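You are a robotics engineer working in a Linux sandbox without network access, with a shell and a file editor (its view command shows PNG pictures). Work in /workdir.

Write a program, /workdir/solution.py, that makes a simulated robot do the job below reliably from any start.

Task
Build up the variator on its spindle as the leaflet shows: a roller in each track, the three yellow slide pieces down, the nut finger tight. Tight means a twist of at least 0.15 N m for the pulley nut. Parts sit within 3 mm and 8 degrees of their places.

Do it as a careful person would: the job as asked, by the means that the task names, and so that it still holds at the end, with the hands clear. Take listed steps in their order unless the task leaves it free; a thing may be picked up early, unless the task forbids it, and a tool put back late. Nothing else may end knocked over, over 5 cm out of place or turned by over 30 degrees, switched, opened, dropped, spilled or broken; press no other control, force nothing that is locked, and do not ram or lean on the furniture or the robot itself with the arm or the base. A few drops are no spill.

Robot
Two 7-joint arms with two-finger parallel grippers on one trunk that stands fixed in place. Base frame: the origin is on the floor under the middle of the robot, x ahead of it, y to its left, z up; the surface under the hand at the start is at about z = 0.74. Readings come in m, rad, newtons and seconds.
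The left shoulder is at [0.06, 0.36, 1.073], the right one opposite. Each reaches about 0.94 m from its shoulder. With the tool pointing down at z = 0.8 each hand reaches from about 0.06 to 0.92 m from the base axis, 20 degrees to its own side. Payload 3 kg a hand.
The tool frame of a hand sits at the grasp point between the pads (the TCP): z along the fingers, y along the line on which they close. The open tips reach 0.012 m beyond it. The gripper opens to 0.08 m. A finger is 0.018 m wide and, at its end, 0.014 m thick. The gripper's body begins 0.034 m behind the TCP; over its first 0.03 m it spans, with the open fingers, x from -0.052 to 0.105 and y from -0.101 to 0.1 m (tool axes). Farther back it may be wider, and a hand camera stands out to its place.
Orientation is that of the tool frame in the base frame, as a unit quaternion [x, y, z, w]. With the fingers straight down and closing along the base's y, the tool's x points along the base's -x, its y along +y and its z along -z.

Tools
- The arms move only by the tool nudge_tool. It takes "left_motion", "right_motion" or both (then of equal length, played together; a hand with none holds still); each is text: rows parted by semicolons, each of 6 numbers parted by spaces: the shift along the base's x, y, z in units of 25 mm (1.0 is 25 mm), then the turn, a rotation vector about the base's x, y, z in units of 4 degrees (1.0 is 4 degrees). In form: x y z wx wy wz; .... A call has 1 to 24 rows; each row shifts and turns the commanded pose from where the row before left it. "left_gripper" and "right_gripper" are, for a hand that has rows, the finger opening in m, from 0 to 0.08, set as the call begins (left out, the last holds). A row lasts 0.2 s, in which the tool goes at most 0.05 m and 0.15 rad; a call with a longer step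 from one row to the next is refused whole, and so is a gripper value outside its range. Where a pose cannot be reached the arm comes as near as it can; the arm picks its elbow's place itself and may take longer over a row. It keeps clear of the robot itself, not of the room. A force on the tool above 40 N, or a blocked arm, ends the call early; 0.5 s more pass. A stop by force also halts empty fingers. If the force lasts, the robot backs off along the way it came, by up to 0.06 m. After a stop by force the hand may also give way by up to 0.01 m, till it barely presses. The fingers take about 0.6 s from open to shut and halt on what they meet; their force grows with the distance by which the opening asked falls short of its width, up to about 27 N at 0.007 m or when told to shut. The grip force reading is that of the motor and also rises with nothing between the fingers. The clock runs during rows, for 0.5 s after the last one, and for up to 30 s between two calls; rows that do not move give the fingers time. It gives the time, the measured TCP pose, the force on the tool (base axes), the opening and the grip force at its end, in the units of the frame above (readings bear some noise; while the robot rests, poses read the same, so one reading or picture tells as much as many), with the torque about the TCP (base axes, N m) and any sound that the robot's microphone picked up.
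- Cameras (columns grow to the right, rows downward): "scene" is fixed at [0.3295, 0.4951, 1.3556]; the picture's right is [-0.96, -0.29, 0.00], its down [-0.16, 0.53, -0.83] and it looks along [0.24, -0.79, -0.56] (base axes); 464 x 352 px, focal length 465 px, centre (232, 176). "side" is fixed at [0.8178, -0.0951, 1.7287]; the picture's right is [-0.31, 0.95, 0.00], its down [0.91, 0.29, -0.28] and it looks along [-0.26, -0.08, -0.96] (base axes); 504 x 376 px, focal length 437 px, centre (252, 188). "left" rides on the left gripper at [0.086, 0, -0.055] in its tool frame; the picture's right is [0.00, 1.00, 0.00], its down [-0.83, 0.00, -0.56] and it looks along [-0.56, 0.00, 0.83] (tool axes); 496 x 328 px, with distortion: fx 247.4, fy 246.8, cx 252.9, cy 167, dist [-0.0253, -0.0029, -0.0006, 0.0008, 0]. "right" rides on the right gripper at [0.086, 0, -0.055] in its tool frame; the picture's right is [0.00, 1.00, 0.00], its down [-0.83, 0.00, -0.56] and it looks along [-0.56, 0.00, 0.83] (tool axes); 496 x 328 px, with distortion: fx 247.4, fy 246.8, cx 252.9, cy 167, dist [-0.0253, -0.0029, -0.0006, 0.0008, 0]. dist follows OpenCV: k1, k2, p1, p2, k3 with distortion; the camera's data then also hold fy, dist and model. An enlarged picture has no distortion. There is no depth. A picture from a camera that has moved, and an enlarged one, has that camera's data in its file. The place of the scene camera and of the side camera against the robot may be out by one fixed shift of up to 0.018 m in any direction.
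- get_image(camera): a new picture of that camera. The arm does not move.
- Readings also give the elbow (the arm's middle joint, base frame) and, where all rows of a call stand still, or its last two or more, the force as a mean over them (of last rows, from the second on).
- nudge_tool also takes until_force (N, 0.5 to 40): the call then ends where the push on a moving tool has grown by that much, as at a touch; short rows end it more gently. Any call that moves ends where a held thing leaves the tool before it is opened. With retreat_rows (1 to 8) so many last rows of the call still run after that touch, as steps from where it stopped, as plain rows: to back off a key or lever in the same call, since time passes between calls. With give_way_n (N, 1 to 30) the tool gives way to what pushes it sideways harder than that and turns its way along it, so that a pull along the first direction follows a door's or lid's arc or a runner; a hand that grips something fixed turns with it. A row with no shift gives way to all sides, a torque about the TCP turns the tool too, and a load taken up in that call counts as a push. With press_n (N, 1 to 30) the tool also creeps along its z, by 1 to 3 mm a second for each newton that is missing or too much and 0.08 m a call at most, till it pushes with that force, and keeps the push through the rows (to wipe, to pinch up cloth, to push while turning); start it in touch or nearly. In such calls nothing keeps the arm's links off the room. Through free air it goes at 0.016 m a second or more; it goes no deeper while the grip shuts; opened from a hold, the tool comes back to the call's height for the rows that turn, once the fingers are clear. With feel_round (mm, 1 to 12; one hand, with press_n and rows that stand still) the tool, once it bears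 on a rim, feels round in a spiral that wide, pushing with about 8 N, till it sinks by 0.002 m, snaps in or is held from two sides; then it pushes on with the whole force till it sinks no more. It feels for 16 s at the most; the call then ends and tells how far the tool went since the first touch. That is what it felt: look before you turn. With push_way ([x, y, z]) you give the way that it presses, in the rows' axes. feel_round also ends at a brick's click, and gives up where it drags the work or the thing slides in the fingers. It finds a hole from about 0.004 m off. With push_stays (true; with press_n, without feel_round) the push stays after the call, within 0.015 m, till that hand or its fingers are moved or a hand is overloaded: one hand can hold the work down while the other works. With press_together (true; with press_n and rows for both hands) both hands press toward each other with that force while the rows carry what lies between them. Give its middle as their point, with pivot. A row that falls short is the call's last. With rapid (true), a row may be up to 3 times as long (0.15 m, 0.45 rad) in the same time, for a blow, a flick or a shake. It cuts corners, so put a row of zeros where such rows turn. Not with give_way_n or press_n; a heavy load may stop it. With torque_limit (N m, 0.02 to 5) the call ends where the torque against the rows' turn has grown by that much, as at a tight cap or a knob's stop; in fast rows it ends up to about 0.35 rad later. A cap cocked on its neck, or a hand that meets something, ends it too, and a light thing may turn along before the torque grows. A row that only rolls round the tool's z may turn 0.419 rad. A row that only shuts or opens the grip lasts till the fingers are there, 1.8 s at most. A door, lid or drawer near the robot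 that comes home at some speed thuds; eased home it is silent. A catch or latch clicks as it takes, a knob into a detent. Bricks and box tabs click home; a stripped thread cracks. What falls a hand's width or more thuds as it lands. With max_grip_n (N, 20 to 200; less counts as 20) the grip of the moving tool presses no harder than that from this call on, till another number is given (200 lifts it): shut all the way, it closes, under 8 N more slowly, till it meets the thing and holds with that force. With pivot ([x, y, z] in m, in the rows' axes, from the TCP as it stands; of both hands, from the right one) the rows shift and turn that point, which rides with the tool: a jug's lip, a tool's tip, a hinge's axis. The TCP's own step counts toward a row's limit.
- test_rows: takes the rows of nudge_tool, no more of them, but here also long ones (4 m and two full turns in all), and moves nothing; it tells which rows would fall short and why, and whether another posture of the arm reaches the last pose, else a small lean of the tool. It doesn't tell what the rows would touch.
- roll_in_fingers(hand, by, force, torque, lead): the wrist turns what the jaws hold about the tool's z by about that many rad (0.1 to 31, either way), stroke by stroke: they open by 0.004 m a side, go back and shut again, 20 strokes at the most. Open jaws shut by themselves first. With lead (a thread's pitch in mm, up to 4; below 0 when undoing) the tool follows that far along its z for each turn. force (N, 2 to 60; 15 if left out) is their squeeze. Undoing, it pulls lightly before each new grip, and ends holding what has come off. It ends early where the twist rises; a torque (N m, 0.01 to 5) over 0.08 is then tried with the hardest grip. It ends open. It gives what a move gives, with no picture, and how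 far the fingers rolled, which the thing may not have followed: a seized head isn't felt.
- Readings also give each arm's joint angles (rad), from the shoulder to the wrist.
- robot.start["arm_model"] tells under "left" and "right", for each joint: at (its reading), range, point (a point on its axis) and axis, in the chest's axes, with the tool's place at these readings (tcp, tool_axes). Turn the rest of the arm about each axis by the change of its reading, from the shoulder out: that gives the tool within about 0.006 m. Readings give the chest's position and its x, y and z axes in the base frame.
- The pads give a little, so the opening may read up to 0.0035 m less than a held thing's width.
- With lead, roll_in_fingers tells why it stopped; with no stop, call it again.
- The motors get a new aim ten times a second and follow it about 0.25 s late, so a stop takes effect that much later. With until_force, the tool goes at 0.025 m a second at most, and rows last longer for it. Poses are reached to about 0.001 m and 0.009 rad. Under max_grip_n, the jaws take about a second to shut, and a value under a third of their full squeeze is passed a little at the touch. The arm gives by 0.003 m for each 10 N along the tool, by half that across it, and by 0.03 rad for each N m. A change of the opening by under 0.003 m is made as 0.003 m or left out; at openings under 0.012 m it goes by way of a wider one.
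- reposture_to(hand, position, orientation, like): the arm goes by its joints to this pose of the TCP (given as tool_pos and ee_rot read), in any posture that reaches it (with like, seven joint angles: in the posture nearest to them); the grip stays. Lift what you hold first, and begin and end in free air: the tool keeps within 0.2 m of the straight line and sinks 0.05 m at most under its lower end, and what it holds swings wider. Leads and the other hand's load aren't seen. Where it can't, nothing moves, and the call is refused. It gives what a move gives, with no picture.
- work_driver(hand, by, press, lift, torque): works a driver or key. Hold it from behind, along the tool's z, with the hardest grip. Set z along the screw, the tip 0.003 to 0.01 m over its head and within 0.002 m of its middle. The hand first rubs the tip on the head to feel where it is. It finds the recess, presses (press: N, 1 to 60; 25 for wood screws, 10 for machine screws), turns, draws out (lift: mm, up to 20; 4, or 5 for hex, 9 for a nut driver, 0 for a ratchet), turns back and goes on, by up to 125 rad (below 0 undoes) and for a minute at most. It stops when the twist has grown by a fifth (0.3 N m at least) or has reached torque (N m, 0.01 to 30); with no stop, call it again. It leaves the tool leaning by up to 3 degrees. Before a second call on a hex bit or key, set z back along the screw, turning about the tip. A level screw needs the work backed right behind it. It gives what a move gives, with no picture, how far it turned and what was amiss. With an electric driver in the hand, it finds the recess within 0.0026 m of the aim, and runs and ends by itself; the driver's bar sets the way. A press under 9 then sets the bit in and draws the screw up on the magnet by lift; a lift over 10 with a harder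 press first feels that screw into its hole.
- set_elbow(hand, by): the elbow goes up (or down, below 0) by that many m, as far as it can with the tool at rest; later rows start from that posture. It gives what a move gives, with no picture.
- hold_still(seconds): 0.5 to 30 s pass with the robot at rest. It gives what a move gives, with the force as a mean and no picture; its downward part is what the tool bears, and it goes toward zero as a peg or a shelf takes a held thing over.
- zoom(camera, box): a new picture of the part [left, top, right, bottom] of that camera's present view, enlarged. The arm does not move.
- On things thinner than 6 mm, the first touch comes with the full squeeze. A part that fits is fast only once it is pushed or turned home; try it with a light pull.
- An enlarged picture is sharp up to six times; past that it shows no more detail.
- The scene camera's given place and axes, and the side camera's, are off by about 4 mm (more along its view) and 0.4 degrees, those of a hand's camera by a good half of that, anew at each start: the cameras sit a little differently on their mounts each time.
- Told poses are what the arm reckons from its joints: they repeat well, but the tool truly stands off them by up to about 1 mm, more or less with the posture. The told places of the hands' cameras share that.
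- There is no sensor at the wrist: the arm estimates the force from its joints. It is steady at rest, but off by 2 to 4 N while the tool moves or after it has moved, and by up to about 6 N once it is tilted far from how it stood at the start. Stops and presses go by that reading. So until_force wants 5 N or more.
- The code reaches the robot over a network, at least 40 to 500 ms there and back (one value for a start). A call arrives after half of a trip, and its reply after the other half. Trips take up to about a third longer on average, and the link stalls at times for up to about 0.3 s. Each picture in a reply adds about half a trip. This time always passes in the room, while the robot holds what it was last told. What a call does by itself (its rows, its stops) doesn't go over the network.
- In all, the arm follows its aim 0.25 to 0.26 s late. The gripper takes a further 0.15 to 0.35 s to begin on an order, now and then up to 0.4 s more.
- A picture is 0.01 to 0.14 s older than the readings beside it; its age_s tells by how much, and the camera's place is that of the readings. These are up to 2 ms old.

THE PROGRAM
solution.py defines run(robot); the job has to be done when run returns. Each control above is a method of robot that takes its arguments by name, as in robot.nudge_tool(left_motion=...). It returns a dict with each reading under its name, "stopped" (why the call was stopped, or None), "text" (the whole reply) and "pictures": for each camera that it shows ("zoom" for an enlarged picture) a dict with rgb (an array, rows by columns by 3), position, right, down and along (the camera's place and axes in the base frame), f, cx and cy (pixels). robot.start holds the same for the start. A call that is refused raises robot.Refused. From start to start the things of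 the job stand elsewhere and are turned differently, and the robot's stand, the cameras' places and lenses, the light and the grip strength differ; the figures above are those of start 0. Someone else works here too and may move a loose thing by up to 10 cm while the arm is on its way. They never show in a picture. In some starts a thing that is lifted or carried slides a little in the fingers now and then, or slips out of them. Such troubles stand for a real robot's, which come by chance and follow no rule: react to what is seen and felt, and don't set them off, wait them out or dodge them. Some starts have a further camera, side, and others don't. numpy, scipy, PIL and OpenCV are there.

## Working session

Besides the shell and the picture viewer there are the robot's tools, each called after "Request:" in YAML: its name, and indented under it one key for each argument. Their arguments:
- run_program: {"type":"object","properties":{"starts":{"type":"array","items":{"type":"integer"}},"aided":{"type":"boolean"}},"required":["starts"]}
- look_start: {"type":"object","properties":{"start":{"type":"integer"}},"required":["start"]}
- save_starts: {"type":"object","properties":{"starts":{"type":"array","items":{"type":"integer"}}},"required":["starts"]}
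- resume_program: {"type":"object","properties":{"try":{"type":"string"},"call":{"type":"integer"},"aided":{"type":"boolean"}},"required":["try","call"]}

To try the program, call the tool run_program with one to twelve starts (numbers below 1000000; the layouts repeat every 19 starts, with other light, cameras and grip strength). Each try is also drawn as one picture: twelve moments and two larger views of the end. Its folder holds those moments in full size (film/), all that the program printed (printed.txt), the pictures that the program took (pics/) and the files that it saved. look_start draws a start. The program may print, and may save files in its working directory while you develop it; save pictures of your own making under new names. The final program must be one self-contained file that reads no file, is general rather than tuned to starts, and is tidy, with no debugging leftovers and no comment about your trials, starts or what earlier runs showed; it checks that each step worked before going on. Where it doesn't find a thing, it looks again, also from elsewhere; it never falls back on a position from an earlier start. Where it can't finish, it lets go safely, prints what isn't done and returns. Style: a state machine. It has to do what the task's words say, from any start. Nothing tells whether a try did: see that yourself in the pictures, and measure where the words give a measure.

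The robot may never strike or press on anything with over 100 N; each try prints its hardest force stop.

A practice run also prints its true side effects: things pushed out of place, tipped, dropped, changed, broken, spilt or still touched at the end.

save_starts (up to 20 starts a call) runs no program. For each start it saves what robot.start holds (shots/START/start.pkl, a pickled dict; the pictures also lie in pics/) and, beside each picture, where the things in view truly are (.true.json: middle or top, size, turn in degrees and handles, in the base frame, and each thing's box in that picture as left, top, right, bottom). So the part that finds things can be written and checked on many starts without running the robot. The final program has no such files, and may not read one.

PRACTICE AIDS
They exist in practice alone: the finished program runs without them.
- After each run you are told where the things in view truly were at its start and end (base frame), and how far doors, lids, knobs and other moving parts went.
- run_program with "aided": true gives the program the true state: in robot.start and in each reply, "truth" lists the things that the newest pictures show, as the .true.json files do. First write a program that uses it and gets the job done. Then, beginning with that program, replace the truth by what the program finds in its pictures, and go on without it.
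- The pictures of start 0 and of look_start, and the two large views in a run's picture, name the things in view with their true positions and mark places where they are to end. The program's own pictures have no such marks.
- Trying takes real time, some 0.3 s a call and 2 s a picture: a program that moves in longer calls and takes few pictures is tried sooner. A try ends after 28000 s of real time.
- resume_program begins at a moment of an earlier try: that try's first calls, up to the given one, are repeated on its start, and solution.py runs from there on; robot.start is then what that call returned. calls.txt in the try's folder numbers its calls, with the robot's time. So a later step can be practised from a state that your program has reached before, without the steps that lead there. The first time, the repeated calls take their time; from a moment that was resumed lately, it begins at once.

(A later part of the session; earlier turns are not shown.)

```bash
cd /workdir/dev; cat p7_job.py
```

```text
# ---------------------------------------------------------------- the job

TABLE = 0.74
OVERVIEWS = [((0.52, -0.24, 1.04), 10), ((0.45, -0.10, 1.08), 10), ((0.45, -0.38, 1.08), 10), ((0.58, -0.24, 1.10), 0)]
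CALIBRATION_VIEWS = [(0.05, 0.21, 0), (-0.05, 0.21, 0), (0, 0.13, -60), (0, 0.13, 0), (0, 0.13, 60), (0, 0.13, 120),
                     (0, 0.13, 180), (0, 0.21, 150), (0, 0.21, 60)]
SURVEY_VIEWS = [((-0.08, -0.04, 0.29), 0, 15), ((0, -0.04, 0.29), 0, 0), ((0.03, 0, 0.27), 180, 15),
                ((0.05, 0.15, 0.27), 0, 10), ((0.05, -0.17, 0.27), 0, 10), ((-0.06, 0.15, 0.29), 60, 10)]
THREAD_PITCH = 1.25
TWIST = 0.3
MOST_SETBACKS = 40
MOST_GRASPS = 60


class Job:
    """The state machine: each state is a method that gives the next state, and a Setback leads to recover."""

    def __init__(self, robot):
        self.arm, self.other_arm = Arm(robot, 'right'), Arm(robot, 'left')
        self.bench = self.planner = None
        self.grasp = self.part = self.held = self.seat = None
        self.calibrated = self.inspected = False
        self.cleared, self.spots_taken = set(), []
        self.setbacks = self.grasps = self.looks = self.vain_surveys = 0

    def run(self):
        state = self.make_way
        while state:
            try:
                state = state()
            except Setback as setback:
                print(f'{state.__name__}: {setback}')
                self.setbacks += 1
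                state = self.recover if self.setbacks < MOST_SETBACKS else self.give_up

    # ------------------------------------------------ moving and looking

    def travel(self, target):
        """Takes the hand, and what it holds, clear of everything to a pose."""
        arm, bench = self.arm, self.bench
        load = carry(self.held, self.part.kind.skin) if arm.held_gap else NOTHING
        posts = bench.obstacles(self.part if arm.held_gap else None)
        step = difference(arm.aim, target)
        if np.linalg.norm(step[:3]) < 15 * MM and np.linalg.norm(step[3:]) < 6 * DEG:
            return arm.move(target) if step.any() else None
        routes = [self.planner.route(arm.aim, target, posts, load)]
        if not routes[0]:
            above = pointing_down(bench.fixture[:3, 3] + (0, 0, 0.24), 30 * DEG)
            routes = [self.planner.route(arm.aim, above, posts, load), self.planner.route(above, target, posts, load)]
        if not all(routes):
            raise Setback('there is no clear way for the hand')
        for first, second, angles in routes:
            if first[2, 3] > arm.aim[2, 3] + 1 * MM:
                arm.move(first)
            arm.swing(second, angles)
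        if arm.aim[2, 3] > target[2, 3] + 1 * MM and arm.creep(target):
            raise Setback('the hand touched something on its way down')
        return None

    def picture(self, shape, T, margin, target=None):
        """An enlarged picture of a shape, which knows what may stand in front of it; target is the part that it is."""
        view = self.arm.look_at(carry(T, shape.corners), margin)
        in_hand = self.part if self.arm.held_gap else None
        view.screens += [(FIXTURE, self.bench.fixture)]
        view.screens += [(part.kind.shape, view.tool @ self.held if part is in_hand else part.pose)
                         for part in self.bench.parts if part is not target and (part.seated or part is in_hand)]
        return view

    def observe(self, part, margin, unlike=None):
        self.travel(self.planner.viewpoint(part, unlike))
        return self.picture(part.kind.shape, part.pose, margin, part)

    def identify(self, eye, place, kinds):
        """Enlarges a patch of the survey and adds the part that it shows, if that is one not yet known."""
        bench, found = self.bench, []
        size = max(kind.shape.radius for kind in kinds)
        view = self.arm.look_at(place + ring(size, 0, 8), 18 * MM)
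        view.screens += [(FIXTURE, bench.fixture)] + [(part.kind.shape, part.pose) for part in bench.parts if part.seated]
        for level in bench.levels(eye, place):
            for kind in kinds:
                point = view.on_level(view.project(place), level + np.ptp(kind.shape.corners[:, 2]) * 0.65)[0]
                fit, on_table = recognise(view, kind, point, level, bench.table, 10 * MM + size / 5)
                if fit.score > SURE:
                    found.append(Part(kind, fit.pose, on_table=on_table, score=fit.score))
        if found:
            bench.add(max(found, key=lambda part: part.score))

    def see_in_hand(self):
        """Measures how the part sits in the fingers, unless something hides it; tells whether it may be there."""
        kind = self.part.kind
        view = self.picture(kind.shape, self.arm.tool @ self.held, 7 * MM, self.part)
        expected = view.tool @ self.held
        if view.share_in_sight(kind.shape, expected) < 0.4:
            return True
        tilts = [0] if kind.spin is Y else [0, 8, -8, 18, -18, 30, -30]
        guesses = [view.tool @ pose(TIP / 2 * Z, tilt * DEG * Y) @ pose(-TIP / 2 * Z) @ self.held for tilt in tilts]
        fit = best_fit(view, kind.shape, guesses, 8 * MM, (4, 0.5, 4, 1, 10, 3), view.tool[:3, :3], kind.spin)
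        if fit.score > SURE:
            self.held = inverse(view.tool) @ view.drawn_toward(kind.shape, fit.pose, expected, 2 * MM)
        return fit.score > SURE

    def see_sheave(self):
        """Measures the sheave anew, as it turns freely on the boss, and the plate while no slide piece ties it."""
        bench = self.bench
        sheave, plates = bench.seated(SHEAVE)[0], bench.seated(PLATE)
        view = self.picture(SHEAVE.shape, sheave.pose, 3 * MM, sheave)
        for turns in ([0, 3, -3], range(-57, 60, 6)):
            guesses = [sheave.pose @ pose(turn=turn * DEG * UP) for turn in turns]
            if plates:
                centre = refine([view], SHEAVE.shape, sheave.pose, (1, 1, 0.01, 0.01, 0.01, 0.01)).pose
                fits = [refine([view], RIBS, upright(*centre[:3, 3], yaw_of(T)), TURNING) for T in guesses]
                fit = max(fits, key=lambda fit: fit.score)
            else:
                fit = best_fit(view, SHEAVE.shape, guesses, 1.5 * MM, (1, 1, 0.01, 0.01, 0.01, 3), tries=2)
            if fit.score > SURE + 0.05 and bench.off_spindle(fit.pose[:3, 3]) < 2.5 * MM:
                for part in bench.seated(ROLLER) + bench.seated(SLIDE) + plates + [sheave]:
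                    part.pose = fit.pose @ inverse(sheave.pose) @ part.pose
                break
        if plates and not bench.seated(SLIDE):
            view.screens = [screen for screen in view.screens if screen[0] is not PLATE.shape] + [(RIBS, sheave.pose)]
            guesses = [bench.own_seat(plates[0]) @ pose(turn=turn * DEG * UP) for turn in (0, 2, -2, 4, -4)]
            plates[0].pose = best_fit(view, PLATE.shape, guesses, 1 * MM, (1, 1, 0.01, 0.01, 0.01, 3), tries=5).pose

    def sits_right(self, part, view):
        """Measures a part at its seat, and marks it as seated, as loose or as gone."""
        kind, bench = part.kind, self.bench
        seat = bench.own_seat(part)
        start = upright(*seat[:3, 3], yaw_of(seat if kind.seat[0] else part.pose))
        if kind.seat[0]:
            turns = [np.zeros(3)] + [15 * DEG * axis for axis in ([X, -X] if kind is ROLLER else [X, -X, Y, -Y])]
        else:
            turns = np.outer(np.arange(0, kind.period or 1, 10) * DEG, UP)
        guesses = [raised(start, height * MM) @ pose(turn=turn)
                   for height in np.arange(0, kind.entry + 1, 4 + kind.entry / 6) for turn in turns]
        fit = best_fit(view, kind.shape, guesses, 3 * MM, (3, 3, 3, 3, 3, 5), spin=kind.spin)
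        fit = max(fit, refine([view], kind.shape, start, LEVEL, spin=kind.spin), key=lambda fit: fit.score)
        if fit.score < SURE:
            bench.parts.remove(part)
            part.seated = False
            return False
        part.pose = view.drawn_toward(kind.shape, fit.pose, start, (3 if kind is SLIDE else 1) * MM)
        part.on_table = False
        miss = np.linalg.norm(part.middle - carry(start, kind.shape.middle))
        turn = wrapped(yaw_of(fit.pose) - yaw_of(seat), kind.period * DEG) if kind in (ROLLER, PLATE, SLIDE) else 0
        part.seated = miss < 2.2 * MM and max(kind.askew(fit.pose), abs(turn)) < 7 * DEG
        if part.seated:
            part.pose = upright(*seat[:3, 3], yaw_of(fit.pose))
        return part.seated

    def let_go(self, width):
        self.arm.open_to(self.arm.gap + width)
        self.arm.move(raised(self.arm.aim, HOVER))

    # ------------------------------------------------ getting to know the bench

    def make_way(self):
        self.other_arm.move(pointing_down((0.30, 0.28, 1.06)), 30 * MM)
        return self.find_spindle

    def find_spindle(self):
        arm = self.arm
        for position, pitch in OVERVIEWS:
            overview = pointing_down(position, 0, pitch * DEG)
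            arm.swing(overview, arm.chain.solve(overview[None])[0][0])
            view = arm.look()
            places = view.on_level(np.mgrid[0.1:0.91:0.08, 0.08:0.7:0.1].reshape(2, -1).T * (view.width, view.height), TABLE)
            rough = sorted((slide_over(view, FIXTURE, upright(*place), 45 * MM) for place in places), key=lambda fit: -fit.score)
            for guess in rough[:5]:
                close = arm.look_at(carry(guess.pose, FIXTURE.corners), 20 * MM)
                guesses = [guess.pose @ pose(turn=turn * DEG * UP) for turn in range(-40, 50, 10)]
                fit = best_fit(close, FIXTURE, guesses, 12 * MM, (10, 10, 3, 0.1, 0.1, 5))
                if fit.score > 0.45:
                    around = view.project(carry(fit.pose, np.concatenate([ring(r * MM, 0) for r in range(80, 180, 10)])))
                    arm.mat_tint = np.median(view.sample(view.tint(), around[view.inside(around)][None])[0], axis=0)
                    self.bench = Bench(upright(*fit.pose[:3, 3], yaw_of(fit.pose)))
                    self.planner = Planner(arm, self.bench)
                    return self.calibrate
        print('the spindle is nowhere to be seen')
        return self.give_up

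    def calibrate(self):
        arm, fixture, views = self.arm, self.bench.fixture, []
        arm.open_to(30 * MM)
        for aside, height, yaw in CALIBRATION_VIEWS:
            self.travel(pointing_down(fixture[:3, 3] + (0, aside, height), yaw * DEG))
            views.append(arm.look_at(carry(fixture, FIXTURE.corners)))
            arm.learn_mount(views[-1])
        self.travel(pointing_down(fixture[:3, 3] + SURVEY_VIEWS[0][0]))
        fingers = arm.look_at(np.concatenate([carry(place, PAD.corners) for place in arm.finger_poses(arm.tool)]))
        fingers.screens = []
        mount_error, fit = calibrate(views, [(fingers, arm.finger_poses(fingers.tool))], fixture, arm.mount_error)
        if fit.score < SURE:
            raise Setback('the pictures of the fixture do not agree')
        arm.mount_error, self.calibrated = mount_error, True
        self.bench = Bench(fit.pose)
        self.planner = Planner(arm, self.bench)
        return self.survey

    def survey(self):
        """Finds all loose parts anew, from more and more sides while one is missing."""
        bench, sights = self.bench, []
        for offset, yaw, pitch in SURVEY_VIEWS:
            if len(sights) >= 2 and not any(bench.missing(kind) for kind in STEPS):
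                break
            self.travel(pointing_down(bench.fixture[:3, 3] + offset, yaw * DEG, pitch * DEG))
            views = self.arm.look_over()
            sights.append((bench.chart(views), views[0].eye))
            if len(sights) == 1:
                bench.parts = [part for part in bench.parts if part.seated]
            if len(sights) <= 2:
                bench.outline_table([chart for chart, _ in sights])
            tried = []
            while len(tried) < 30:
                patch = next(((place, kinds) for place, kinds in bench.patches(*sights[-1]) if any(map(bench.missing, kinds))
                              and all(np.linalg.norm(place - other) > 4 * MM for other in tried)), None)
                if not patch:
                    break
                tried.append(patch[0])
                self.identify(views[0].eye, *patch)
        bench.note_litter(sights)
        self.spots_taken = []
        self.vain_surveys = 0 if bench.loose(bench.due()) else self.vain_surveys + 1
        return self.choose

    # ------------------------------------------------ one part

    def choose(self):
        """Decides which part to take next, and how."""
        bench, planner, kind = self.bench, self.planner, self.bench.due()
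        if kind is PLATE and not self.inspected:
            return self.inspect
        if kind is None:
            return self.finish
        parts = bench.loose(kind)
        if not parts and self.vain_surveys < 2:
            return self.survey
        for part in parts:
            if bench.nearly_seated(part) and part.rechecks < 2 and kind is not NUT:
                part.rechecks += 1
                self.part = part
                return self.press_home if kind.seat[0] else self.check
        self.grasp, self.looks = None, 0
        if kind is SHEAVE:
            self.grasp = self.in_the_way()
        self.grasp = self.grasp or planner.best_grasp(parts)
        if not self.grasp:
            near = [other for other in bench.loose() for part in parts if other is not part
                    and np.linalg.norm(other.middle - part.middle) < other.kind.shape.radius + 60 * MM]
            self.grasp = planner.best_grasp(near, fetch=True)
        if not self.grasp or self.grasps >= MOST_GRASPS:
            print(f'the {kind.name} ' + ('cannot be taken' if parts else 'is nowhere to be seen'))
            return self.give_up
        self.part = self.grasp.part
        return self.approach

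    def in_the_way(self):
        """A grasp for a part that the variator would shut in, and that can still be moved; or None."""
        for part in self.bench.loose():
            if part.kind is not SHEAVE and self.bench.off_spindle(part.middle) < 0.17 and part not in self.cleared:
                later = self.planner.best_grasp([part], at_its_turn=True)
                if not later or later.cost > DETOUR + EASY:
                    now = self.planner.best_grasp([part], fetch=True)
                    if now and (not later or now.cost < later.cost - 5):
                        return now
                self.cleared.add(part)
        return None

    def approach(self):
        """Hovers over the part, measures it from there and plans the grasp anew."""
        arm, bench, part, kind = self.arm, self.bench, self.part, self.part.kind
        self.travel(raised(self.grasp.tool, HOVER))
        view = self.observe(part, 12 * MM)
        level = bench.table if part.on_table else carry(part.pose, kind.shape.corners)[:, 2].min()
        fit, on_table = recognise(view, kind, part.middle, level, bench.table, 12 * MM, [part.pose])
        if fit.score < SURE:
            bench.parts.remove(part)
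            raise Setback(f'the {kind.name} is not where it was')
        moved = np.linalg.norm(carry(fit.pose, kind.shape.middle) - part.middle)
        part.pose, part.on_table = fit.pose, on_table
        if not on_table:
            part.pose = refine([view, self.observe(part, 8 * MM, view.eye)], kind.shape, fit.pose, FREE, spin=kind.spin).pose
        before = self.grasp
        self.grasp = self.planner.best_grasp([part], fetch=kind is not bench.due())
        self.looks += 1
        if not self.grasp:
            return self.choose
        elsewhere = moved > 6 * MM or np.linalg.norm(difference(before.tool, self.grasp.tool)[3:]) > 40 * DEG
        return self.approach if elsewhere and on_table and self.looks < 3 else self.take

    def take(self):
        arm, bench, part, kind, grasp = self.arm, self.bench, self.part, self.part.kind, self.grasp
        self.grasps += 1
        part.missed.append(grasp.tool)
        self.travel(raised(grasp.tool, HOVER))
        arm.open_to(grasp.opening)
        arm.settle(raised(grasp.tool, HOVER), (0, 0, 0))
        on_the_mat = carry(grasp.tool, both_fingers(TIP_SKIN, grasp.width))[:, 2].min() < bench.table + 1.2 * MM
        arm.creep(raised(arm.aim, -HOVER - 2.5 * MM * on_the_mat))
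        if arm.tool[2, 3] > grasp.tool[2, 3] + 1.5 * MM:
            raise Setback(f'the hand met something above the {kind.name}')
        self.held = planned = inverse(arm.tool) @ grasp.pose
        if not self.see_in_hand() or np.linalg.norm(difference(planned, self.held)[:2] / (3 * MM, 4 * MM)) > 1:
            raise Setback(f'the {kind.name} is not between the fingers')
        arm.open_to(0)
        if not (min(grip.width for grip in kind.grips) - 3.5) * MM < arm.gap < grasp.width + 1.2 * MM:
            gap = arm.gap
            arm.open_to(grasp.opening)
            raise Setback(f'the fingers shut to {gap / MM:.1f} mm on the {kind.name}')
        self.held, arm.held_gap, self.seat = planned, arm.gap, None
        self.held[1, 3] -= carry(planned, np.multiply(kind.grips[0].centre, MM))[1] * grasp.direct
        part.missed.pop()
        part.rechecks = 0
        if kind is NUT and grasp.direct and bench.off_spindle(part.middle) < 3 * MM:
            return self.tighten
        arm.move(raised(arm.aim, 30 * MM), 5 * MM)
        return self.fit if grasp.direct else self.set_aside

    def set_aside(self):
        """Sets the held part down where it can be taken better."""
        arm, part, kind = self.arm, self.part, self.part.kind
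        self.see_in_hand()
        tool = self.planner.putting_down(part, self.held, arm.gap, self.spots_taken)
        if tool is None:
            print(f'there is no place to set the {kind.name} down')
            return self.give_up
        self.spots_taken.append(carry(tool @ self.held, kind.shape.middle))
        self.travel(raised(tool, 30 * MM))
        arm.creep(raised(tool, -3 * MM))
        if arm.tool[2, 3] > tool[2, 3] + 5 * MM:
            raise Setback(f'the {kind.name} met something above the table')
        part.pose, part.on_table = kind.at_rest(arm.tool @ self.held, self.bench.table), True
        self.cleared.add(part)
        self.let_go(SPARE)
        print(f'set the {kind.name} aside')
        return self.choose

    def nearest_seat(self):
        """The free seat to which the hand can take the held part with the least turn, or None."""
        seats = self.bench.free_seats(self.part)
        angles, fine = self.planner.workable(seats @ inverse(self.held))
        turn = np.abs(angles[:, 6] - (self.arm.angles[6] if self.part.kind.seat[0] else 0))
        return seats[np.argmin(np.where(fine, turn, np.inf))] if fine.any() else None

    def fit(self):
        """Carries the part over its seat, measures both, and lowers it till it bears."""
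        arm, bench, part, kind = self.arm, self.bench, self.part, self.part.kind
        self.seat = self.nearest_seat()
        if self.seat is None:
            return self.set_aside
        taken = self.held
        self.travel(raised(self.seat @ inverse(taken), (kind.entry + 22) * MM))
        for aside in (0, -0.8 * MM, 0.8 * MM):
            if not self.see_in_hand():
                raise Setback(f'the {kind.name} does not show in the fingers')
            shift = difference(taken, self.held)
            if np.linalg.norm(shift[:3]) > (2 if kind is ROLLER else 3.5) * MM or np.linalg.norm(shift[3:5]) > 6 * DEG:
                raise Setback(f'the {kind.name} sits {np.linalg.norm(shift[:3]) / MM:.1f} mm and '
                              f'{np.linalg.norm(shift[3:]) / DEG:.0f} degrees off in the fingers')
            if kind.seat[0]:
                self.see_sheave()
                seats = bench.free_seats(part)
                self.seat = seats[np.argmin(np.linalg.norm(seats[:, :3, 3] - self.seat[:3, 3], axis=1))]
            elif kind is not PLATE:
                self.seat = upright(*self.seat[:3, 3], yaw_of(arm.tool @ self.held))
            tool = self.seat @ pose(aside * X) @ inverse(self.held)
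            arm.move(raised(tool, arm.aim[2, 3] - tool[2, 3]))
            over = raised(tool, (kind.entry + 3) * MM)
            if not arm.creep(over):
                arm.settle(over, self.held[:3, 3])
                if kind is SLIDE:
                    self.turn_to_notch(tool)
                arm.creep(raised(arm.aim, tool[2, 3] - 3 * MM - arm.aim[2, 3]))
            height = arm.tool[2, 3] - tool[2, 3]
            if height < kind.drop * MM:
                part.pose = self.seat
                if kind is NUT:
                    return self.tighten
                self.let_go(4 * MM if kind is ROLLER else 8 * MM)
                return self.check
            print(f'the {kind.name} stopped {height / MM:.1f} mm above its seat')
            arm.move(raised(arm.aim, (kind.entry + 22) * MM - height), 5 * MM)
        raise Setback(f'the {kind.name} does not go down')

    def turn_to_notch(self, tool):
        """Where a rib stands off the middle of the plate's notch, turns the sheave by the slide piece on that rib."""
        arm, sheave, plate = self.arm, self.bench.seated(SHEAVE)[0], self.bench.seated(PLATE)[0]
        off = wrapped(yaw_of(plate.pose) - yaw_of(sheave.pose), PLATE.period * DEG)
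        if abs(off) > 1.5 * DEG and not arm.creep(raised(arm.aim, tool[2, 3] + 8.5 * MM - arm.aim[2, 3])):
            turn = sheave.pose @ pose(turn=off * UP) @ inverse(sheave.pose)
            arm.move(turn @ arm.aim, 1.5 * MM)
            sheave.pose, self.seat = turn @ sheave.pose, turn @ self.seat

    def check(self):
        part = self.part
        self.seat = None
        view = self.observe(part, 6 * MM + part.kind.entry * MM / 4)
        if part.kind is ROLLER:
            self.see_sheave()
        if not self.sits_right(part, view):
            raise Setback(f'the {part.kind.name} does not sit right')
        print(f'fitted the {part.kind.name}')
        return self.choose

    def press_home(self):
        """Presses lightly with the fingertips on a part that has caught on its way down."""
        arm, kind = self.arm, self.part.kind
        place = (kind.grips[0].centre[0] * MM, 0, kind.shape.corners[:, 2].max() + TIP)
        tools = self.bench.own_seat(self.part) @ np.array([pointing_down(place, yaw) for yaw in (np.pi, 0)])
        tool = tools[np.argmax(self.planner.workable(tools)[1])]
        self.travel(raised(tool, HOVER))
        arm.open_to(4 * MM)
        arm.creep(raised(tool, -2 * MM))
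        arm.move(raised(arm.aim, HOVER))
        return self.check

    def tighten(self):
        """Screws the nut down stroke by stroke, till two tries in a row end at the twist asked for."""
        arm, nut, firm = self.arm, self.part, 0
        arm.held_gap, self.seat = None, None
        for _ in range(8):
            stop = arm.call('roll_in_fingers', hand='right', by=25, force=15, torque=TWIST, lead=THREAD_PITCH)
            if not self.sits_right(nut, self.picture(NUT.shape, nut.pose, 10 * MM, nut)) and nut not in self.bench.parts:
                break
            firm = firm + 1 if stop and 'torque asked for' in stop else 0
            if firm == 2 and nut.seated:
                arm.move(raised(arm.aim, HOVER))
                print('tightened the nut')
                return self.choose
            if firm == 2:
                arm.call('roll_in_fingers', hand='right', by=-4, force=30, lead=-THREAD_PITCH)
                firm = 0
        nut.seated = False
        arm.open_to(NUT.grips[0].width * MM + SPARE)
        raise Setback('the nut does not screw down')

    def inspect(self):
        """Looks at the rollers once more before the plate covers them."""
        self.see_sheave()
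        for part in self.bench.seated(ROLLER):
            if not self.sits_right(part, self.observe(part, 6 * MM)):
                raise Setback('a roller no longer sits right')
        self.inspected = True
        return self.choose

    # ------------------------------------------------ setbacks and the end

    def recover(self):
        arm = self.arm
        if not self.calibrated:
            return self.find_spindle
        if arm.aim[2, 3] < self.bench.table + 0.15:
            arm.play(arm.line(raised(arm.aim, 30 * MM), 5 * MM))
        if arm.held_gap:
            return self.set_aside
        if self.seat is not None:
            self.part.pose, self.seat = self.seat, None
            if self.sits_right(self.part, self.observe(self.part, 20 * MM)):
                return self.choose
        on_variator = self.part in self.bench.loose() and self.bench.off_spindle(self.part.middle) < 55 * MM
        return self.choose if on_variator and len(self.part.missed) < 2 else self.survey

    def give_up(self):
        arm = self.arm
        try:
            if arm.held_gap:
                arm.creep(raised(arm.aim, self.bench.table - arm.aim[2, 3]))
                self.let_go(SPARE)
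        except Setback as setback:
            print(f'give_up: {setback}')
        return self.finish

    def finish(self):
        bench = self.bench
        try:
            if bench:
                self.travel(pointing_down(bench.fixture[:3, 3] + (-0.02, 0, 0.2)))
                self.picture(SHEAVE.shape, bench.seats(SHEAVE)[0], 20 * MM)
        except Setback as setback:
            print(f'finish: {setback}')
        undone = [kind.name for kind in STEPS if not bench or len(bench.seated(kind)) < kind.count]
        print('not fitted: ' + ', '.join(undone) if undone else 'the variator is built up and the nut is tight')


def run(robot):
    Job(robot).run()
```

```bash
cd /workdir/dev; cat p3_seeing.py; cat dbg.py dv.py build.sh lg.sh ed.py
```

```text
# ---------------------------------------------------------------- seeing

Fit = namedtuple('Fit', 'pose score')
HEADINGS = 8
SURE = 0.28
BEYOND_DOUBT = 0.4
TINTS = [(MAT, (0, 0)), (GREY, (-0.18, -0.12)), (GREEN, (0.42, 0.28)), (GOLD, (-0.35, 0.72)), (GOLD, (-0.24, 0.26)),
         (WOOD, (-0.40, 0.18))]


class View:
    """A picture with the pose of its camera."""

    def __init__(self, picture, mount_error, mat_tint=None):
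        self.rgb = np.asarray(picture['rgb'])
        self.height, self.width = self.rgb.shape[:2]
        self.told = frame(picture['position'], [picture['right'], picture['down'], picture['along']])
        self.focal = np.array([picture['f'], picture.get('fy', picture['f'])], float)
        self.centre = np.array([picture['cx'], picture['cy']], float) - 0.5
        self.dist = np.array(picture.get('dist', np.zeros(5)), float)
        exposure = 100 / max(np.median(self.rgb), 30)
        self.smooth = cv2.GaussianBlur(16 * np.sqrt(self.rgb.astype(np.float32) * np.float32(exposure) + 6), (0, 0), 0.9)
        self.grain = float(np.median(np.linalg.norm(self.smooth[1:] - self.smooth[:-1], axis=2)))
        self.mat_tint = mat_tint
        self.screens = []
        self.correct(mount_error)

    def correct(self, mount_error):
        self.T = self.told @ mount_error
        self.eye = self.T[:3, 3]

    def project(self, points):
        p = (np.asarray(points, float) - self.eye) @ self.T[:3, :3]
        z = np.maximum(p[..., 2], 1e-3)
        x, y = p[..., 0] / z, p[..., 1] / z
        if self.dist.any():
            k1, k2, p1, p2, k3 = self.dist[:5]
            r2 = np.minimum(x * x + y * y, 2.5)
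            gain = 1 + r2 * (k1 + r2 * (k2 + r2 * k3))
            x, y = (x * gain + 2 * p1 * x * y + p2 * (r2 + 2 * x * x),
                    y * gain + 2 * p2 * x * y + p1 * (r2 + 2 * y * y))
        return np.stack([x, y], -1) * self.focal + self.centre

    def rays(self, pixels):
        xy = (np.asarray(pixels, float).reshape(-1, 2) - self.centre) / self.focal
        if self.dist.any():
            xy = cv2.undistortPoints(xy[:, None], np.eye(3), self.dist)[:, 0]
        return np.c_[xy, np.ones(len(xy))] @ self.T[:3, :3].T

    def on_level(self, pixels, z):
        rays = self.rays(pixels)
        return self.eye + rays * ((z - self.eye[2]) / rays[:, 2])[:, None]

    def pixels_per_m(self, point):
        return self.focal[0] / ((point - self.eye) @ self.T[:3, 2])

    def inside(self, pixels, margin=2):
        return np.all((pixels >= margin) & (pixels <= np.array([self.width, self.height]) - 1 - margin), axis=-1)

    @staticmethod
    def sample(image, pixels):
        grid = np.asarray(pixels, np.float32)
        return cv2.remap(image, grid[..., 0], grid[..., 1], cv2.INTER_LINEAR, borderMode=cv2.BORDER_REPLICATE)

    def tint(self):
        """The colour without its brightness: the logarithms of green over red and of green over blue."""
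        light = np.log(cv2.GaussianBlur(self.rgb.astype(np.float32), (0, 0), 1.2) + 8)
        return light[..., 1:2] - light[..., ::2]

    @cached_property
    def paints(self):
        """For each pixel, the paint whose tint is nearest, given how the mat looks in this light."""
        names, tints = zip(*TINTS)
        misses = self.tint()[:, :, None] - np.float32(np.add(tints, self.mat_tint))
        return np.uint8(names)[np.argmin(np.sum(misses ** 2, axis=3), axis=2)]

    def trust(self, slope):
        """From 0 to 1: how surely a slope of the picture's colour is an edge."""
        excess = np.maximum(slope - self.grain - 0.3, 0)
        return excess / (excess + 2.0)

    def shows(self, points):
        """Which of the points are in the picture and behind none of its screens."""
        shown = self.inside(self.project(points), 3)
        for shape, place in self.screens:
            shown[shown] = ~shape.hides(place, self.eye, points[shown])
        return shown

    def outline(self, shape, T):
        """The shape's edge points in sight: their places, their pixels and their normals in the picture."""
        index = shape.edges(T, self.eye)
        index = index[self.shows(carry(T, shape.points[index]))]
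        points = carry(T, shape.points[index])
        pixels = self.project(points)
        along = unit(self.project(points + 1e-4 * shape.tangents[index] @ T[:3, :3].T) - pixels)
        return points, pixels, np.c_[-along[:, 1], along[:, 0]]

    def share_in_sight(self, shape, T):
        return np.mean(self.shows(carry(T, shape.points[shape.edges(T, self.eye)])))

    def drawn_toward(self, shape, T, expected, most):
        """T moved along the line of sight, on which one picture says little, toward the pose that was expected."""
        middle = carry(T, shape.middle)
        ray = unit(middle - self.eye)
        return pose(ray * np.clip((carry(expected, shape.middle) - middle) @ ray, -most, most)) @ T

    def find_edges(self, pixels, normal, reach):
        """Along each normal: the offset to the picture's edge, and the trust in that edge."""
        if not len(pixels):
            return np.zeros(0), np.zeros(0)
        along = np.c_[normal[:, 1], -normal[:, 0]]
        steps = np.arange(-reach - 1.5, reach + 1.6, 0.5)
        line = pixels[:, None] + steps[None, :, None] * normal[:, None]
        profile = sum(self.sample(self.smooth, line + k * along[:, None]) for k in (-2, -1, 0, 1, 2)) / 5
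        slope = np.linalg.norm(profile[:, 2:] - profile[:, :-2], axis=2)
        left, mid, right = slope[:, :-2], slope[:, 1:-1], slope[:, 2:]
        offsets = steps[2:-2]
        merit = np.where((mid >= left) & (mid > right), self.trust(mid), 0)
        best = np.argmax(merit * np.exp(-0.5 * (offsets / reach) ** 2), axis=1)
        pick = np.arange(len(best)), best
        fine = 0.25 * (left[pick] - right[pick]) / np.minimum(left[pick] - 2 * mid[pick] + right[pick], -1e-6)
        return offsets[best] + np.clip(fine, -0.5, 0.5), merit[pick]

    @cached_property
    def headings(self):
        """Half-size maps of the evidence for an edge, one for each direction of its normal."""
        gx, gy = (cv2.Sobel(self.smooth, cv2.CV_32F, *order) / 8 for order in ((1, 0), (0, 1)))
        maps = []
        for angle in np.arange(HEADINGS) * np.pi / HEADINGS:
            c, s = np.float32(np.cos(angle)), np.float32(np.sin(angle))
            across, along = np.linalg.norm(gx * c + gy * s, axis=2), np.linalg.norm(gy * c - gx * s, axis=2)
            evidence = self.trust(across) * across ** 2 / (across ** 2 + 4 * along ** 2 + 1e-6)
            maps.append(cv2.GaussianBlur(evidence, (0, 0), 1.5)[::2, ::2])
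        return np.array(maps)

    def painted(self, shape, T):
        """From 0 to 1: how fully the picture has the shape's paint where the pose puts it."""
        if shape.paint is None:
            return 1.0
        points = carry(T, shape.inside[::1 + len(shape.inside) // 200])
        columns, rows = np.round(self.project(points[self.shows(points)])).astype(int).T
        return min(1.0, np.sum(self.paints[rows, columns] == shape.paint) / max(len(rows), 8) / shape.cover)


def slide_over(view, shape, T, radius):
    """The best match among all level shifts of a pose up to radius."""
    _, pixels, normal = view.outline(shape, T)
    if len(pixels) < 20:
        return Fit(T, 0.0)
    keep = slice(None, None, 1 + len(pixels) // 250)
    heading = np.round(np.arctan2(normal[keep, 1], normal[keep, 0]) / np.pi * HEADINGS).astype(int) % HEADINGS
    middle = carry(T, shape.middle)
    span = int(radius * view.pixels_per_m(middle) / 2) + 1
    padded = np.pad(view.headings, ((0, 0), (span, span + 1), (span, span + 1)))
    total = np.zeros((2 * span + 1, 2 * span + 1), np.float32)
    for k, (u, v) in zip(heading, np.round(pixels[keep] / 2).astype(int)):
        total += padded[k, v:v + 2 * span + 1, u:u + 2 * span + 1]
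    row, column = np.unravel_index(np.argmax(total), total.shape)
    moved = view.on_level(view.project(middle) + 2 * (np.array([column, row]) - span), middle[2])[0]
    T = pose(moved - middle) @ T
    return Fit(T, float(total[row, column]) / len(heading) * view.painted(shape, T))


def robust_step(jacobian, residual, weight, scale, prior, offset):
    """A least-squares step that lets stray edges go and keeps near the prior (given as inverse spreads)."""
    step = np.zeros(jacobian.shape[1])
    for _ in range(5):
        w = weight / (1 + ((residual - jacobian @ step) / scale) ** 2) / scale ** 2
        step = np.linalg.solve(jacobian.T @ (jacobian * w[:, None]) + prior.T @ prior,
                               jacobian.T @ (w * residual) - prior.T @ prior @ offset)
    return step


def edge_terms(view, shape, T, reach, pivot):
    """How the shape's edges miss the picture's, and how a shift and a turn about pivot would move them."""
    points, pixels, normal = view.outline(shape, T)
    offset, trust = view.find_edges(pixels, normal, reach)
    gradient = np.stack([np.sum((view.project(points + 1e-5 * axis) - pixels) * normal, axis=1) / 1e-5
                         for axis in np.eye(3)], axis=1)
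    jacobian = np.c_[gradient, np.cross(points - pivot, gradient)]
    return jacobian, offset, trust * min(1, 80 / max(len(points), 1))


def agreement(view, shape, T):
    """From 0 to 1: how well the picture shows the shape's edges and paint where they should be."""
    _, pixels, normal = view.outline(shape, T)
    if len(pixels) < 20:
        return 0.0
    offset, trust = view.find_edges(pixels, normal, 3)
    width = max(0.9, 0.16 * MM * view.pixels_per_m(T[:3, 3]))
    return float(np.mean(trust * np.exp(-0.5 * (offset / width) ** 2))) * view.painted(shape, T)


def refine(views, shape, T, slack, axes=np.eye(3), spin=None):
    """Fits the shape's edges to the pictures; slack gives the spreads (mm, degrees) of the start pose in axes."""
    spread = np.array(slack, float) * (MM, MM, MM, DEG, DEG, DEG)
    prior = np.kron(np.eye(2), axes.T) / spread[:, None]
    if spin is not None:
        prior = np.vstack([prior, np.r_[0, 0, 0, T[:3, :3] @ spin] / (0.01 * DEG)])
    total = np.zeros(6)
    for reach in (10, 7, 5, 4, 3, 2):
        pivot = carry(T, shape.middle)
        terms = [edge_terms(view, shape, T, reach, pivot) for view in views]
        jacobian, offset, weight = (np.concatenate(column) for column in zip(*terms))
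        step = robust_step(jacobian, offset, weight, reach / 4, prior, total)
        total += step
        T = pose(pivot + step[:3], step[3:]) @ pose(-pivot) @ T
    return Fit(T, float(np.mean([agreement(view, shape, T) for view in views])))


def best_fit(view, shape, poses, radius, slack, axes=np.eye(3), spin=None, tries=3):
    """Slides each pose over the picture and refines the most promising ones."""
    rough = sorted((slide_over(view, shape, T, radius) for T in poses), key=lambda fit: -fit.score)
    fits = [refine([view], shape, fit.pose, slack, axes, spin) for fit in rough[:tries]]
    return max(fits, key=lambda fit: fit.score)


FREE = (6, 6, 6, 10, 10, 10)
LEVEL = (6, 6, 0.01, 0.01, 0.01, 10)
TURNING = (0.01, 0.01, 0.01, 0.01, 0.01, 3)


def recognise(view, kind, point, level, table, radius, known=()):
    """The best fit of a kind of part about a point, and whether it lies plainly on the table."""
    rough = sorted((slide_over(view, kind.shape, T, radius) for T in kind.ways_to_lie(point, level) + list(known)),
                   key=lambda fit: -fit.score)
    results = []
    for fit in rough[:6 if kind.fallen or kind.lean else 3]:
        fit = refine([view], kind.shape, fit.pose, FREE, spin=kind.spin)
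        results.append((fit, False))
        lying = kind.at_rest(fit.pose, table)
        middle, height = carry(fit.pose, kind.shape.middle), carry(lying, kind.shape.middle)[2]
        if abs(middle[2] - height) < 0.04 * np.linalg.norm(middle - view.eye):
            lying = pose(view.on_level(view.project(middle), height)[0] - carry(lying, kind.shape.middle)) @ lying
            results.append((refine([view], kind.shape, lying, LEVEL, spin=kind.spin), True))
    return max(results, key=lambda result: result[0].score * (1.2 if result[1] else 1))


def calibrate(fixture_views, finger_views, fixture, mount_error):
    """The hand camera's true seat and the fixture's pose, from pictures of the fixture and of the fingertips."""
    prior = np.diag(1 / np.array([4 * MM] * 3 + [0.5 * DEG] * 3 + [20 * MM] * 3 + [5 * DEG]))
    total = np.zeros(10)
    for reach in (24, 16, 10, 6, 4, 3, 2, 2):
        sights = [(view, FIXTURE, fixture) for view in fixture_views]
        sights += [(view, PAD, place) for view, places in finger_views for place in places]
        rows = []
        for view, shape, T in sights:
            view.correct(mount_error)
            by_camera, offset, weight = edge_terms(view, shape, T, reach, view.eye)
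            by_fixture = np.zeros((len(offset), 4))
            if shape is FIXTURE:
                by_fixture[:, :3] = by_camera[:, :3]
                by_fixture[:, 3] = by_camera[:, 5] + np.cross(view.eye - T[:3, 3], by_camera[:, :3])[:, 2]
            else:
                weight = weight * 0.05
            rows.append((np.c_[-by_camera @ np.kron(np.eye(2), view.T[:3, :3]), by_fixture], offset, weight))
        jacobian, offset, weight = (np.concatenate(column) for column in zip(*rows))
        step = robust_step(jacobian, offset, weight, reach / 4, prior, total)
        total += step
        mount_error = mount_error @ pose(step[:3], step[3:6])
        fixture = stepped(fixture, np.r_[step[6:9], 0, 0, step[9]])
    for view in fixture_views:
        view.correct(mount_error)
    return mount_error, Fit(fixture, min(agreement(view, FIXTURE, fixture) for view in fixture_views))


# ---- debugging wrapper
import time as _time
np.set_printoptions(precision=1,suppress=True,linewidth=200)
_log=open('log.txt','w')
_arm=[None]
def LOG(*a):
    t=_arm[0].reading['time'] if _arm[0] else 0
    _log.write(f'{t:6.0f} {_time.process_time():4.0f} '+' '.join(str(round(float(x),2)) if isinstance(x,(float,np.floating)) else str(x) for x in a)+'\n'); _log.flush()
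_print=print
def print(*a): LOG('>>',*a); _print(*[str(x)[:110] for x in a]) if not str(a[0]).startswith('fitted') else None
def six(T,U=np.eye(4)):
    d=difference(U,T); return np.r_[d[:3]/MM,d[3:]/DEG]
def _wrap(cls,name,after):
    f=getattr(cls,name) if cls else globals()[name]
    def g(*a,**k):
        r=f(*a,**k); after(r,*a,**k); return r
    g.__name__=name
    setattr(cls,name,g) if cls else globals().__setitem__(name,g)
def _g(g): return None if not g else (g.part.kind.name,round(float(g.cost)),'direct' if g.direct else 'fetch',(g.tool[:3,3]*1000).round().tolist(),'yaw',round(yaw_of(g.tool@DOWN)/DEG),'lean',round(tilt_of(g.tool@DOWN)/DEG))
_wrap(Job,'__init__',lambda r,s,*a:_arm.__setitem__(0,s.arm))
_wrap(Job,'calibrate',lambda r,s:LOG('calibrated',six(s.arm.mount_error),six(s.bench.fixture),s.arm.mat_tint*100))
_wrap(Job,'survey',lambda r,s:LOG('survey',[k.name for k in STEPS if s.bench.missing(k)],[(p.kind.name[:5],*(p.middle*1000).round().astype(int).tolist(),round(yaw_of(p.pose)/DEG),round(p.kind.askew(p.pose)/DEG),round(p.score,2)) for p in s.bench.loose()]))
_wrap(Job,'choose',lambda r,s:LOG('choose',r.__name__,_g(s.grasp) if r.__name__=='approach' else ''))
_wrap(Job,'approach',lambda r,s:LOG('approach',r.__name__,six(s.part.pose),s.part.on_table,_g(s.grasp)))
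_wrap(Job,'take',lambda r,s:LOG('taken',s.arm.gap*1000))
_wrap(Arm,'creep',lambda r,s,T:LOG('  creep',r,six(s.tool,T),np.array(s.reading['right_force'])) if r else None)
_sih=Job.see_in_hand
_bf=best_fit
_last=[0]
def best_fit(*a,**k):
    r=_bf(*a,**k); _last[0]=r.score; return r
def _see(s):
    h=s.held.copy(); r=_sih(s); LOG('  in hand',r,_last[0],six(s.held,h)); return r
Job.see_in_hand=_see
_wrap(Job,'see_sheave',lambda r,s:LOG('  sheave',_last[0],six(s.bench.seated(SHEAVE)[0].pose,s.bench.fixture)[[0,1,5]],[round(wrapped(yaw_of(p.pose)-yaw_of(s.bench.seated(SHEAVE)[0].pose),120*DEG)/DEG,1) for p in s.bench.seated(PLATE)]))
_sr=Job.sits_right
def _sits(s,part,view):
    global best_fit
    keep=best_fit; got=[]
    def bf(*a,**k):
        r=keep(*a,**k); got.append(r); return r
    best_fit=bf
    r=_sr(s,part,view); best_fit=keep
    st=s.bench.own_seat(part); LOG('  sits',part.kind.name,r,got[0].score,np.r_[(inverse(st)@got[0].pose)[:3,3]*1000,part.kind.askew(got[0].pose)/DEG,wrapped(yaw_of(got[0].pose)-yaw_of(st),(part.kind.period or 1)*DEG)/DEG]); return r
Job.sits_right=_sits
_wrap(Job,'let_go',lambda r,s,w:LOG('  let go at',six(raised(s.arm.tool,-HOVER)@s.held,s.part.pose)))
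def _call(r,s,control,*a,**k):
    if control=='roll_in_fingers': LOG('  roll',r,s.reading.get('fingers rolled'),six(s.tool)[:3],s.gap*1000)
    elif r and 'as much as was asked' not in r: LOG('  STOP',control,r,six(s.tool),s.reading.get('stops so far'))
    for key in s.reading:
        if 'sound' in key or 'heard' in key: LOG('  SOUND',key,s.reading[key])
_wrap(Arm,'call',_call)
import pickle as _pk
_trace=open('trace.txt','w'); _n=[0]
def _call2(r,s,control,*a,**k):
    _n[0]+=1
    _trace.write(f"{s.reading['time']:6.1f} {s.side[0]} {control[:5]} tool {six(s.tool)[:3]} yaw {yaw_of(s.tool@DOWN)/DEG:.0f} aim-tool {six(s.aim,s.tool)} F {np.array(s.reading[s.side+'_force'])} gap {s.gap*1000:.1f} q {np.round(s.angles,2).tolist()} {sorted(k.keys()-{'hand','position','orientation','like','right_motion'})} {r or ''}\n"); _trace.flush()
_wrap(Arm,'call',_call2)
def _viewdump(v): return dict(rgb=v.rgb,T=v.T,told=v.told,focal=v.focal,centre=v.centre,dist=v.dist,tool=v.tool,screens=[(next((n for n,o in globals().items() if o is sh or getattr(o,'shape',None) is sh),None),T) for sh,T in v.screens])
_fits=open('fits.pkl','wb')
def _keep(v,k,f,tag):
    _pk.dump((_arm[0].reading['time'],k.name+' '+tag,f.pose,f.score,f.score>SURE,dict(_viewdump(v),mat_tint=v.mat_tint)),_fits); _fits.flush()
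def _rec(r,v,k,*a):
    LOG('  looks',k.name,r[0].score,r[1]); _keep(v,k,r[0],'rec')
_wrap(None,'recognise',_rec)
def _bf2(r,v,shape,*a,**kw):
    k=next((k for k in STEPS if k.shape is shape or (shape is RIBS and k is SHEAVE)),None)
    if k: _keep(v,k,r,'fit')
_wrap(None,'best_fit',_bf2)
def _state(s):
    b=s.bench
    return dict(fixture=b.fixture,parts=[(p.kind.name,p.pose,p.seated,p.on_table,p.score,p.missed) for p in b.parts],boards=[tuple(x) for x in b.boards],wall=b.wall,top=b.top,litter=b.litter.astype(np.float16),free=b.free.astype(np.float16),
        mount=s.arm.mount,mount_error=s.arm.mount_error,mat_tint=s.arm.mat_tint,reading={k:v for k,v in s.arm.reading.items() if k!='pictures'},start=s.arm.robot.start)
def _dump(name): return lambda r,s:_pk.dump(_state(s),open(name,'wb')) if s.bench else None
import os as _os
_wrap(Job,'survey',lambda r,s:_dump('survey.pkl' if _os.path.exists('first.pkl') else 'first.pkl')(r,s))
_wrap(Job,'give_up',_dump('end.pkl'))
MOST_SETBACKS=7
"""offline helpers"""
import sys,pickle,glob,os,types,numpy as np,cv2,json
src=''.join(open(f).read() for f in sorted(glob.glob('/workdir/dev/p[1-7]_*.py')))
S=types.ModuleType('S'); sys.modules['S']=S
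exec(compile(src,'S','exec'),S.__dict__)
globals().update({k:v for k,v in S.__dict__.items() if not k.startswith('__')})
np.set_printoptions(precision=1,suppress=True,linewidth=200)
KIND={k.name+s:k for k in STEPS for s in ('',' rec',' fit')}
def six(T,U=np.eye(4)):
    d=difference(U,T); return np.r_[d[:3]/MM,d[3:]/DEG]
def mkview(d):
    T=d['told']
    v=View(dict(rgb=d['rgb'],position=T[:3,3],right=T[:3,0],down=T[:3,1],along=T[:3,2],f=d['focal'][0],fy=d['focal'][1],cx=d['centre'][0]+.5,cy=d['centre'][1]+.5,dist=d['dist']),inverse(T)@d['T'],d.get('mat_tint'))
    v.tool=d['tool']
    v.screens=[(getattr(getattr(S,n),'shape',getattr(S,n)),T) for n,T in d['screens'] if n]
    return v
def fits(run):
    f=open(f'/workdir/runs/{run}/fits.pkl','rb')
    while True:
        try: yield pickle.load(f)
        except EOFError: return
def draw(v,items,scale=2):
    im=cv2.resize(v.rgb[...,::-1].copy(),None,fx=scale,fy=scale,interpolation=cv2.INTER_CUBIC)
    for (shape,T),c in zip(items,[(0,0,255),(255,255,0),(255,0,255),(0,255,255)]*9):
        for p in v.outline(shape,T)[1]: cv2.circle(im,tuple(int(round((x+.5)*scale-.5)) for x in p),1,c,-1)
    return im
def sheet(ims,cols,path='/tmp/m.png'):
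    while len(ims)%cols: ims.append(ims[0]*0)
    cv2.imwrite(path,np.vstack([np.hstack(ims[i:i+cols]) for i in range(0,len(ims),cols)]))
def job(run,name='first.pkl'):
    d=pickle.load(open(f'/workdir/runs/{run}/{name}','rb'))
    robot=types.SimpleNamespace(start=d['start'])
    j=Job(robot); j.arm.reading=d['reading']; j.arm.aim=j.arm.tool; j.arm.mount=d['mount']; j.arm.mount_error=d['mount_error']; j.arm.mat_tint=d['mat_tint']
    b=j.bench=Bench(d['fixture']); b.parts=[Part(KIND[n],*r) for n,*r in d['parts']]; b.boards=[Board(*x) for x in d['boards']]
    b.wall,b.top,b.litter,b.free=d['wall'],d['top'],d['litter'].astype(float),d['free'].astype(float)
    j.planner=Planner(j.arm,b); return j
def g_(g): return None if not g else (g.part.kind.name,round(float(g.cost)),'direct' if g.direct else 'fetch',(g.tool[:3,3]*1000).round().tolist(),'yaw',round(yaw_of(g.tool@DOWN)/DEG),'lean',round(tilt_of(g.tool@DOWN)/DEG))
NAMES={'pulley boss':BOSS,'sliding sheave':SHEAVE,'roller weight':ROLLER,'ramp plate':PLATE,'slide piece':SLIDE,'pulley washer':WASHER,'pulley nut':NUT}
def truth(k):
    things=[]
    for f in glob.glob(f'/workdir/shots/{k}/pics/*.true.json'):
        for t in json.load(open(f))['things']:
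            if not any(t['name']==o['name'] and np.allclose(t['centre'],o['centre'],atol=.002) for o in things): things.append(t)
    return things
def mock(k):
    start=pickle.load(open(f'/workdir/shots/{k}/start.pkl','rb'))
    j=Job(types.SimpleNamespace(start=start)); th=truth(k)
    sp=sorted([t['centre'] for t in th if t['name']=='steel plate']); y0=sp[0][1]-.302
    xy=np.array([t['centre'][:2] for t in th if t['name'] in NAMES])
    x0=max([sp[0][0]+d for d in (.143,.018,-.107)],key=lambda x:np.abs(xy-(x,y0)).max(1).min()-0.1*abs(xy[:,0].mean()-x))
    b=j.bench=Bench(upright(x0,y0,.74)); b.wall=y0-.35
    b.boards=[Board(upright(x0+.238,y0+.47,.74),.15),Board(upright(max(x0+.18,xy[xy[:,1]<y0+.17,0].max()+.03),y0-.05,.74),.216)]
    for t in th:
        if t['name']=='leaflet' and t['centre'][1]<y0+.25:
            yaw=(t['yaw']+90)*DEG; b.boards.append(Board(upright(t['centre'][0]-.0913*np.cos(yaw),t['centre'][1]-.0913*np.sin(yaw),.74,yaw),.216))
        if t['name'] in NAMES:
            kind=NAMES[t['name']]; T=upright(0,0,0,(t['yaw']+(30 if kind in (SHEAVE,PLATE,NUT) else 0))*DEG)
            b.parts.append(Part(kind,pose(np.array(t['centre'])-carry(T,kind.shape.middle))@T))
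    cells=b.places(np.mgrid[0:660,0:840].T)
    b.top=(cells[...,0]>x0-.23)&(cells[...,1]>b.wall)&(cells[...,1]<y0+.24)&(cells[...,0]<x0+.17)
    b.free=distance_to(~b.top)
    j.planner=Planner(j.arm,b); return j
#!/bin/bash
cd /workdir/dev
cat p1_geometry.py p2_shapes.py p3_seeing.py p4_arm.py p5_bench.py p6_planner.py p7_job.py $@ > ../solution.py
python3 -c "import runpy; runpy.run_path('../solution.py')"; rm -f log.txt trace.txt fits.pkl
#!/bin/bash
# lg.sh run from to : log without the routine lines
awk -v a=${2:-0} -v b=${3:-99999} '$1>=a && $1<=b' /workdir/runs/$1/log.txt | cut -c1-${4:-170} | sed 's/  */ /g'
def sub(f,a,b):
    s=open(f).read(); assert s.count(a)==1,(f,a,s.count(a)); open(f,'w').write(s.replace(a,b))
def between(f,a,b,new):
    s=open(f).read(); i=s.index(a); k=s.index(b,i); open(f,'w').write(s[:i]+new+s[k:])
```

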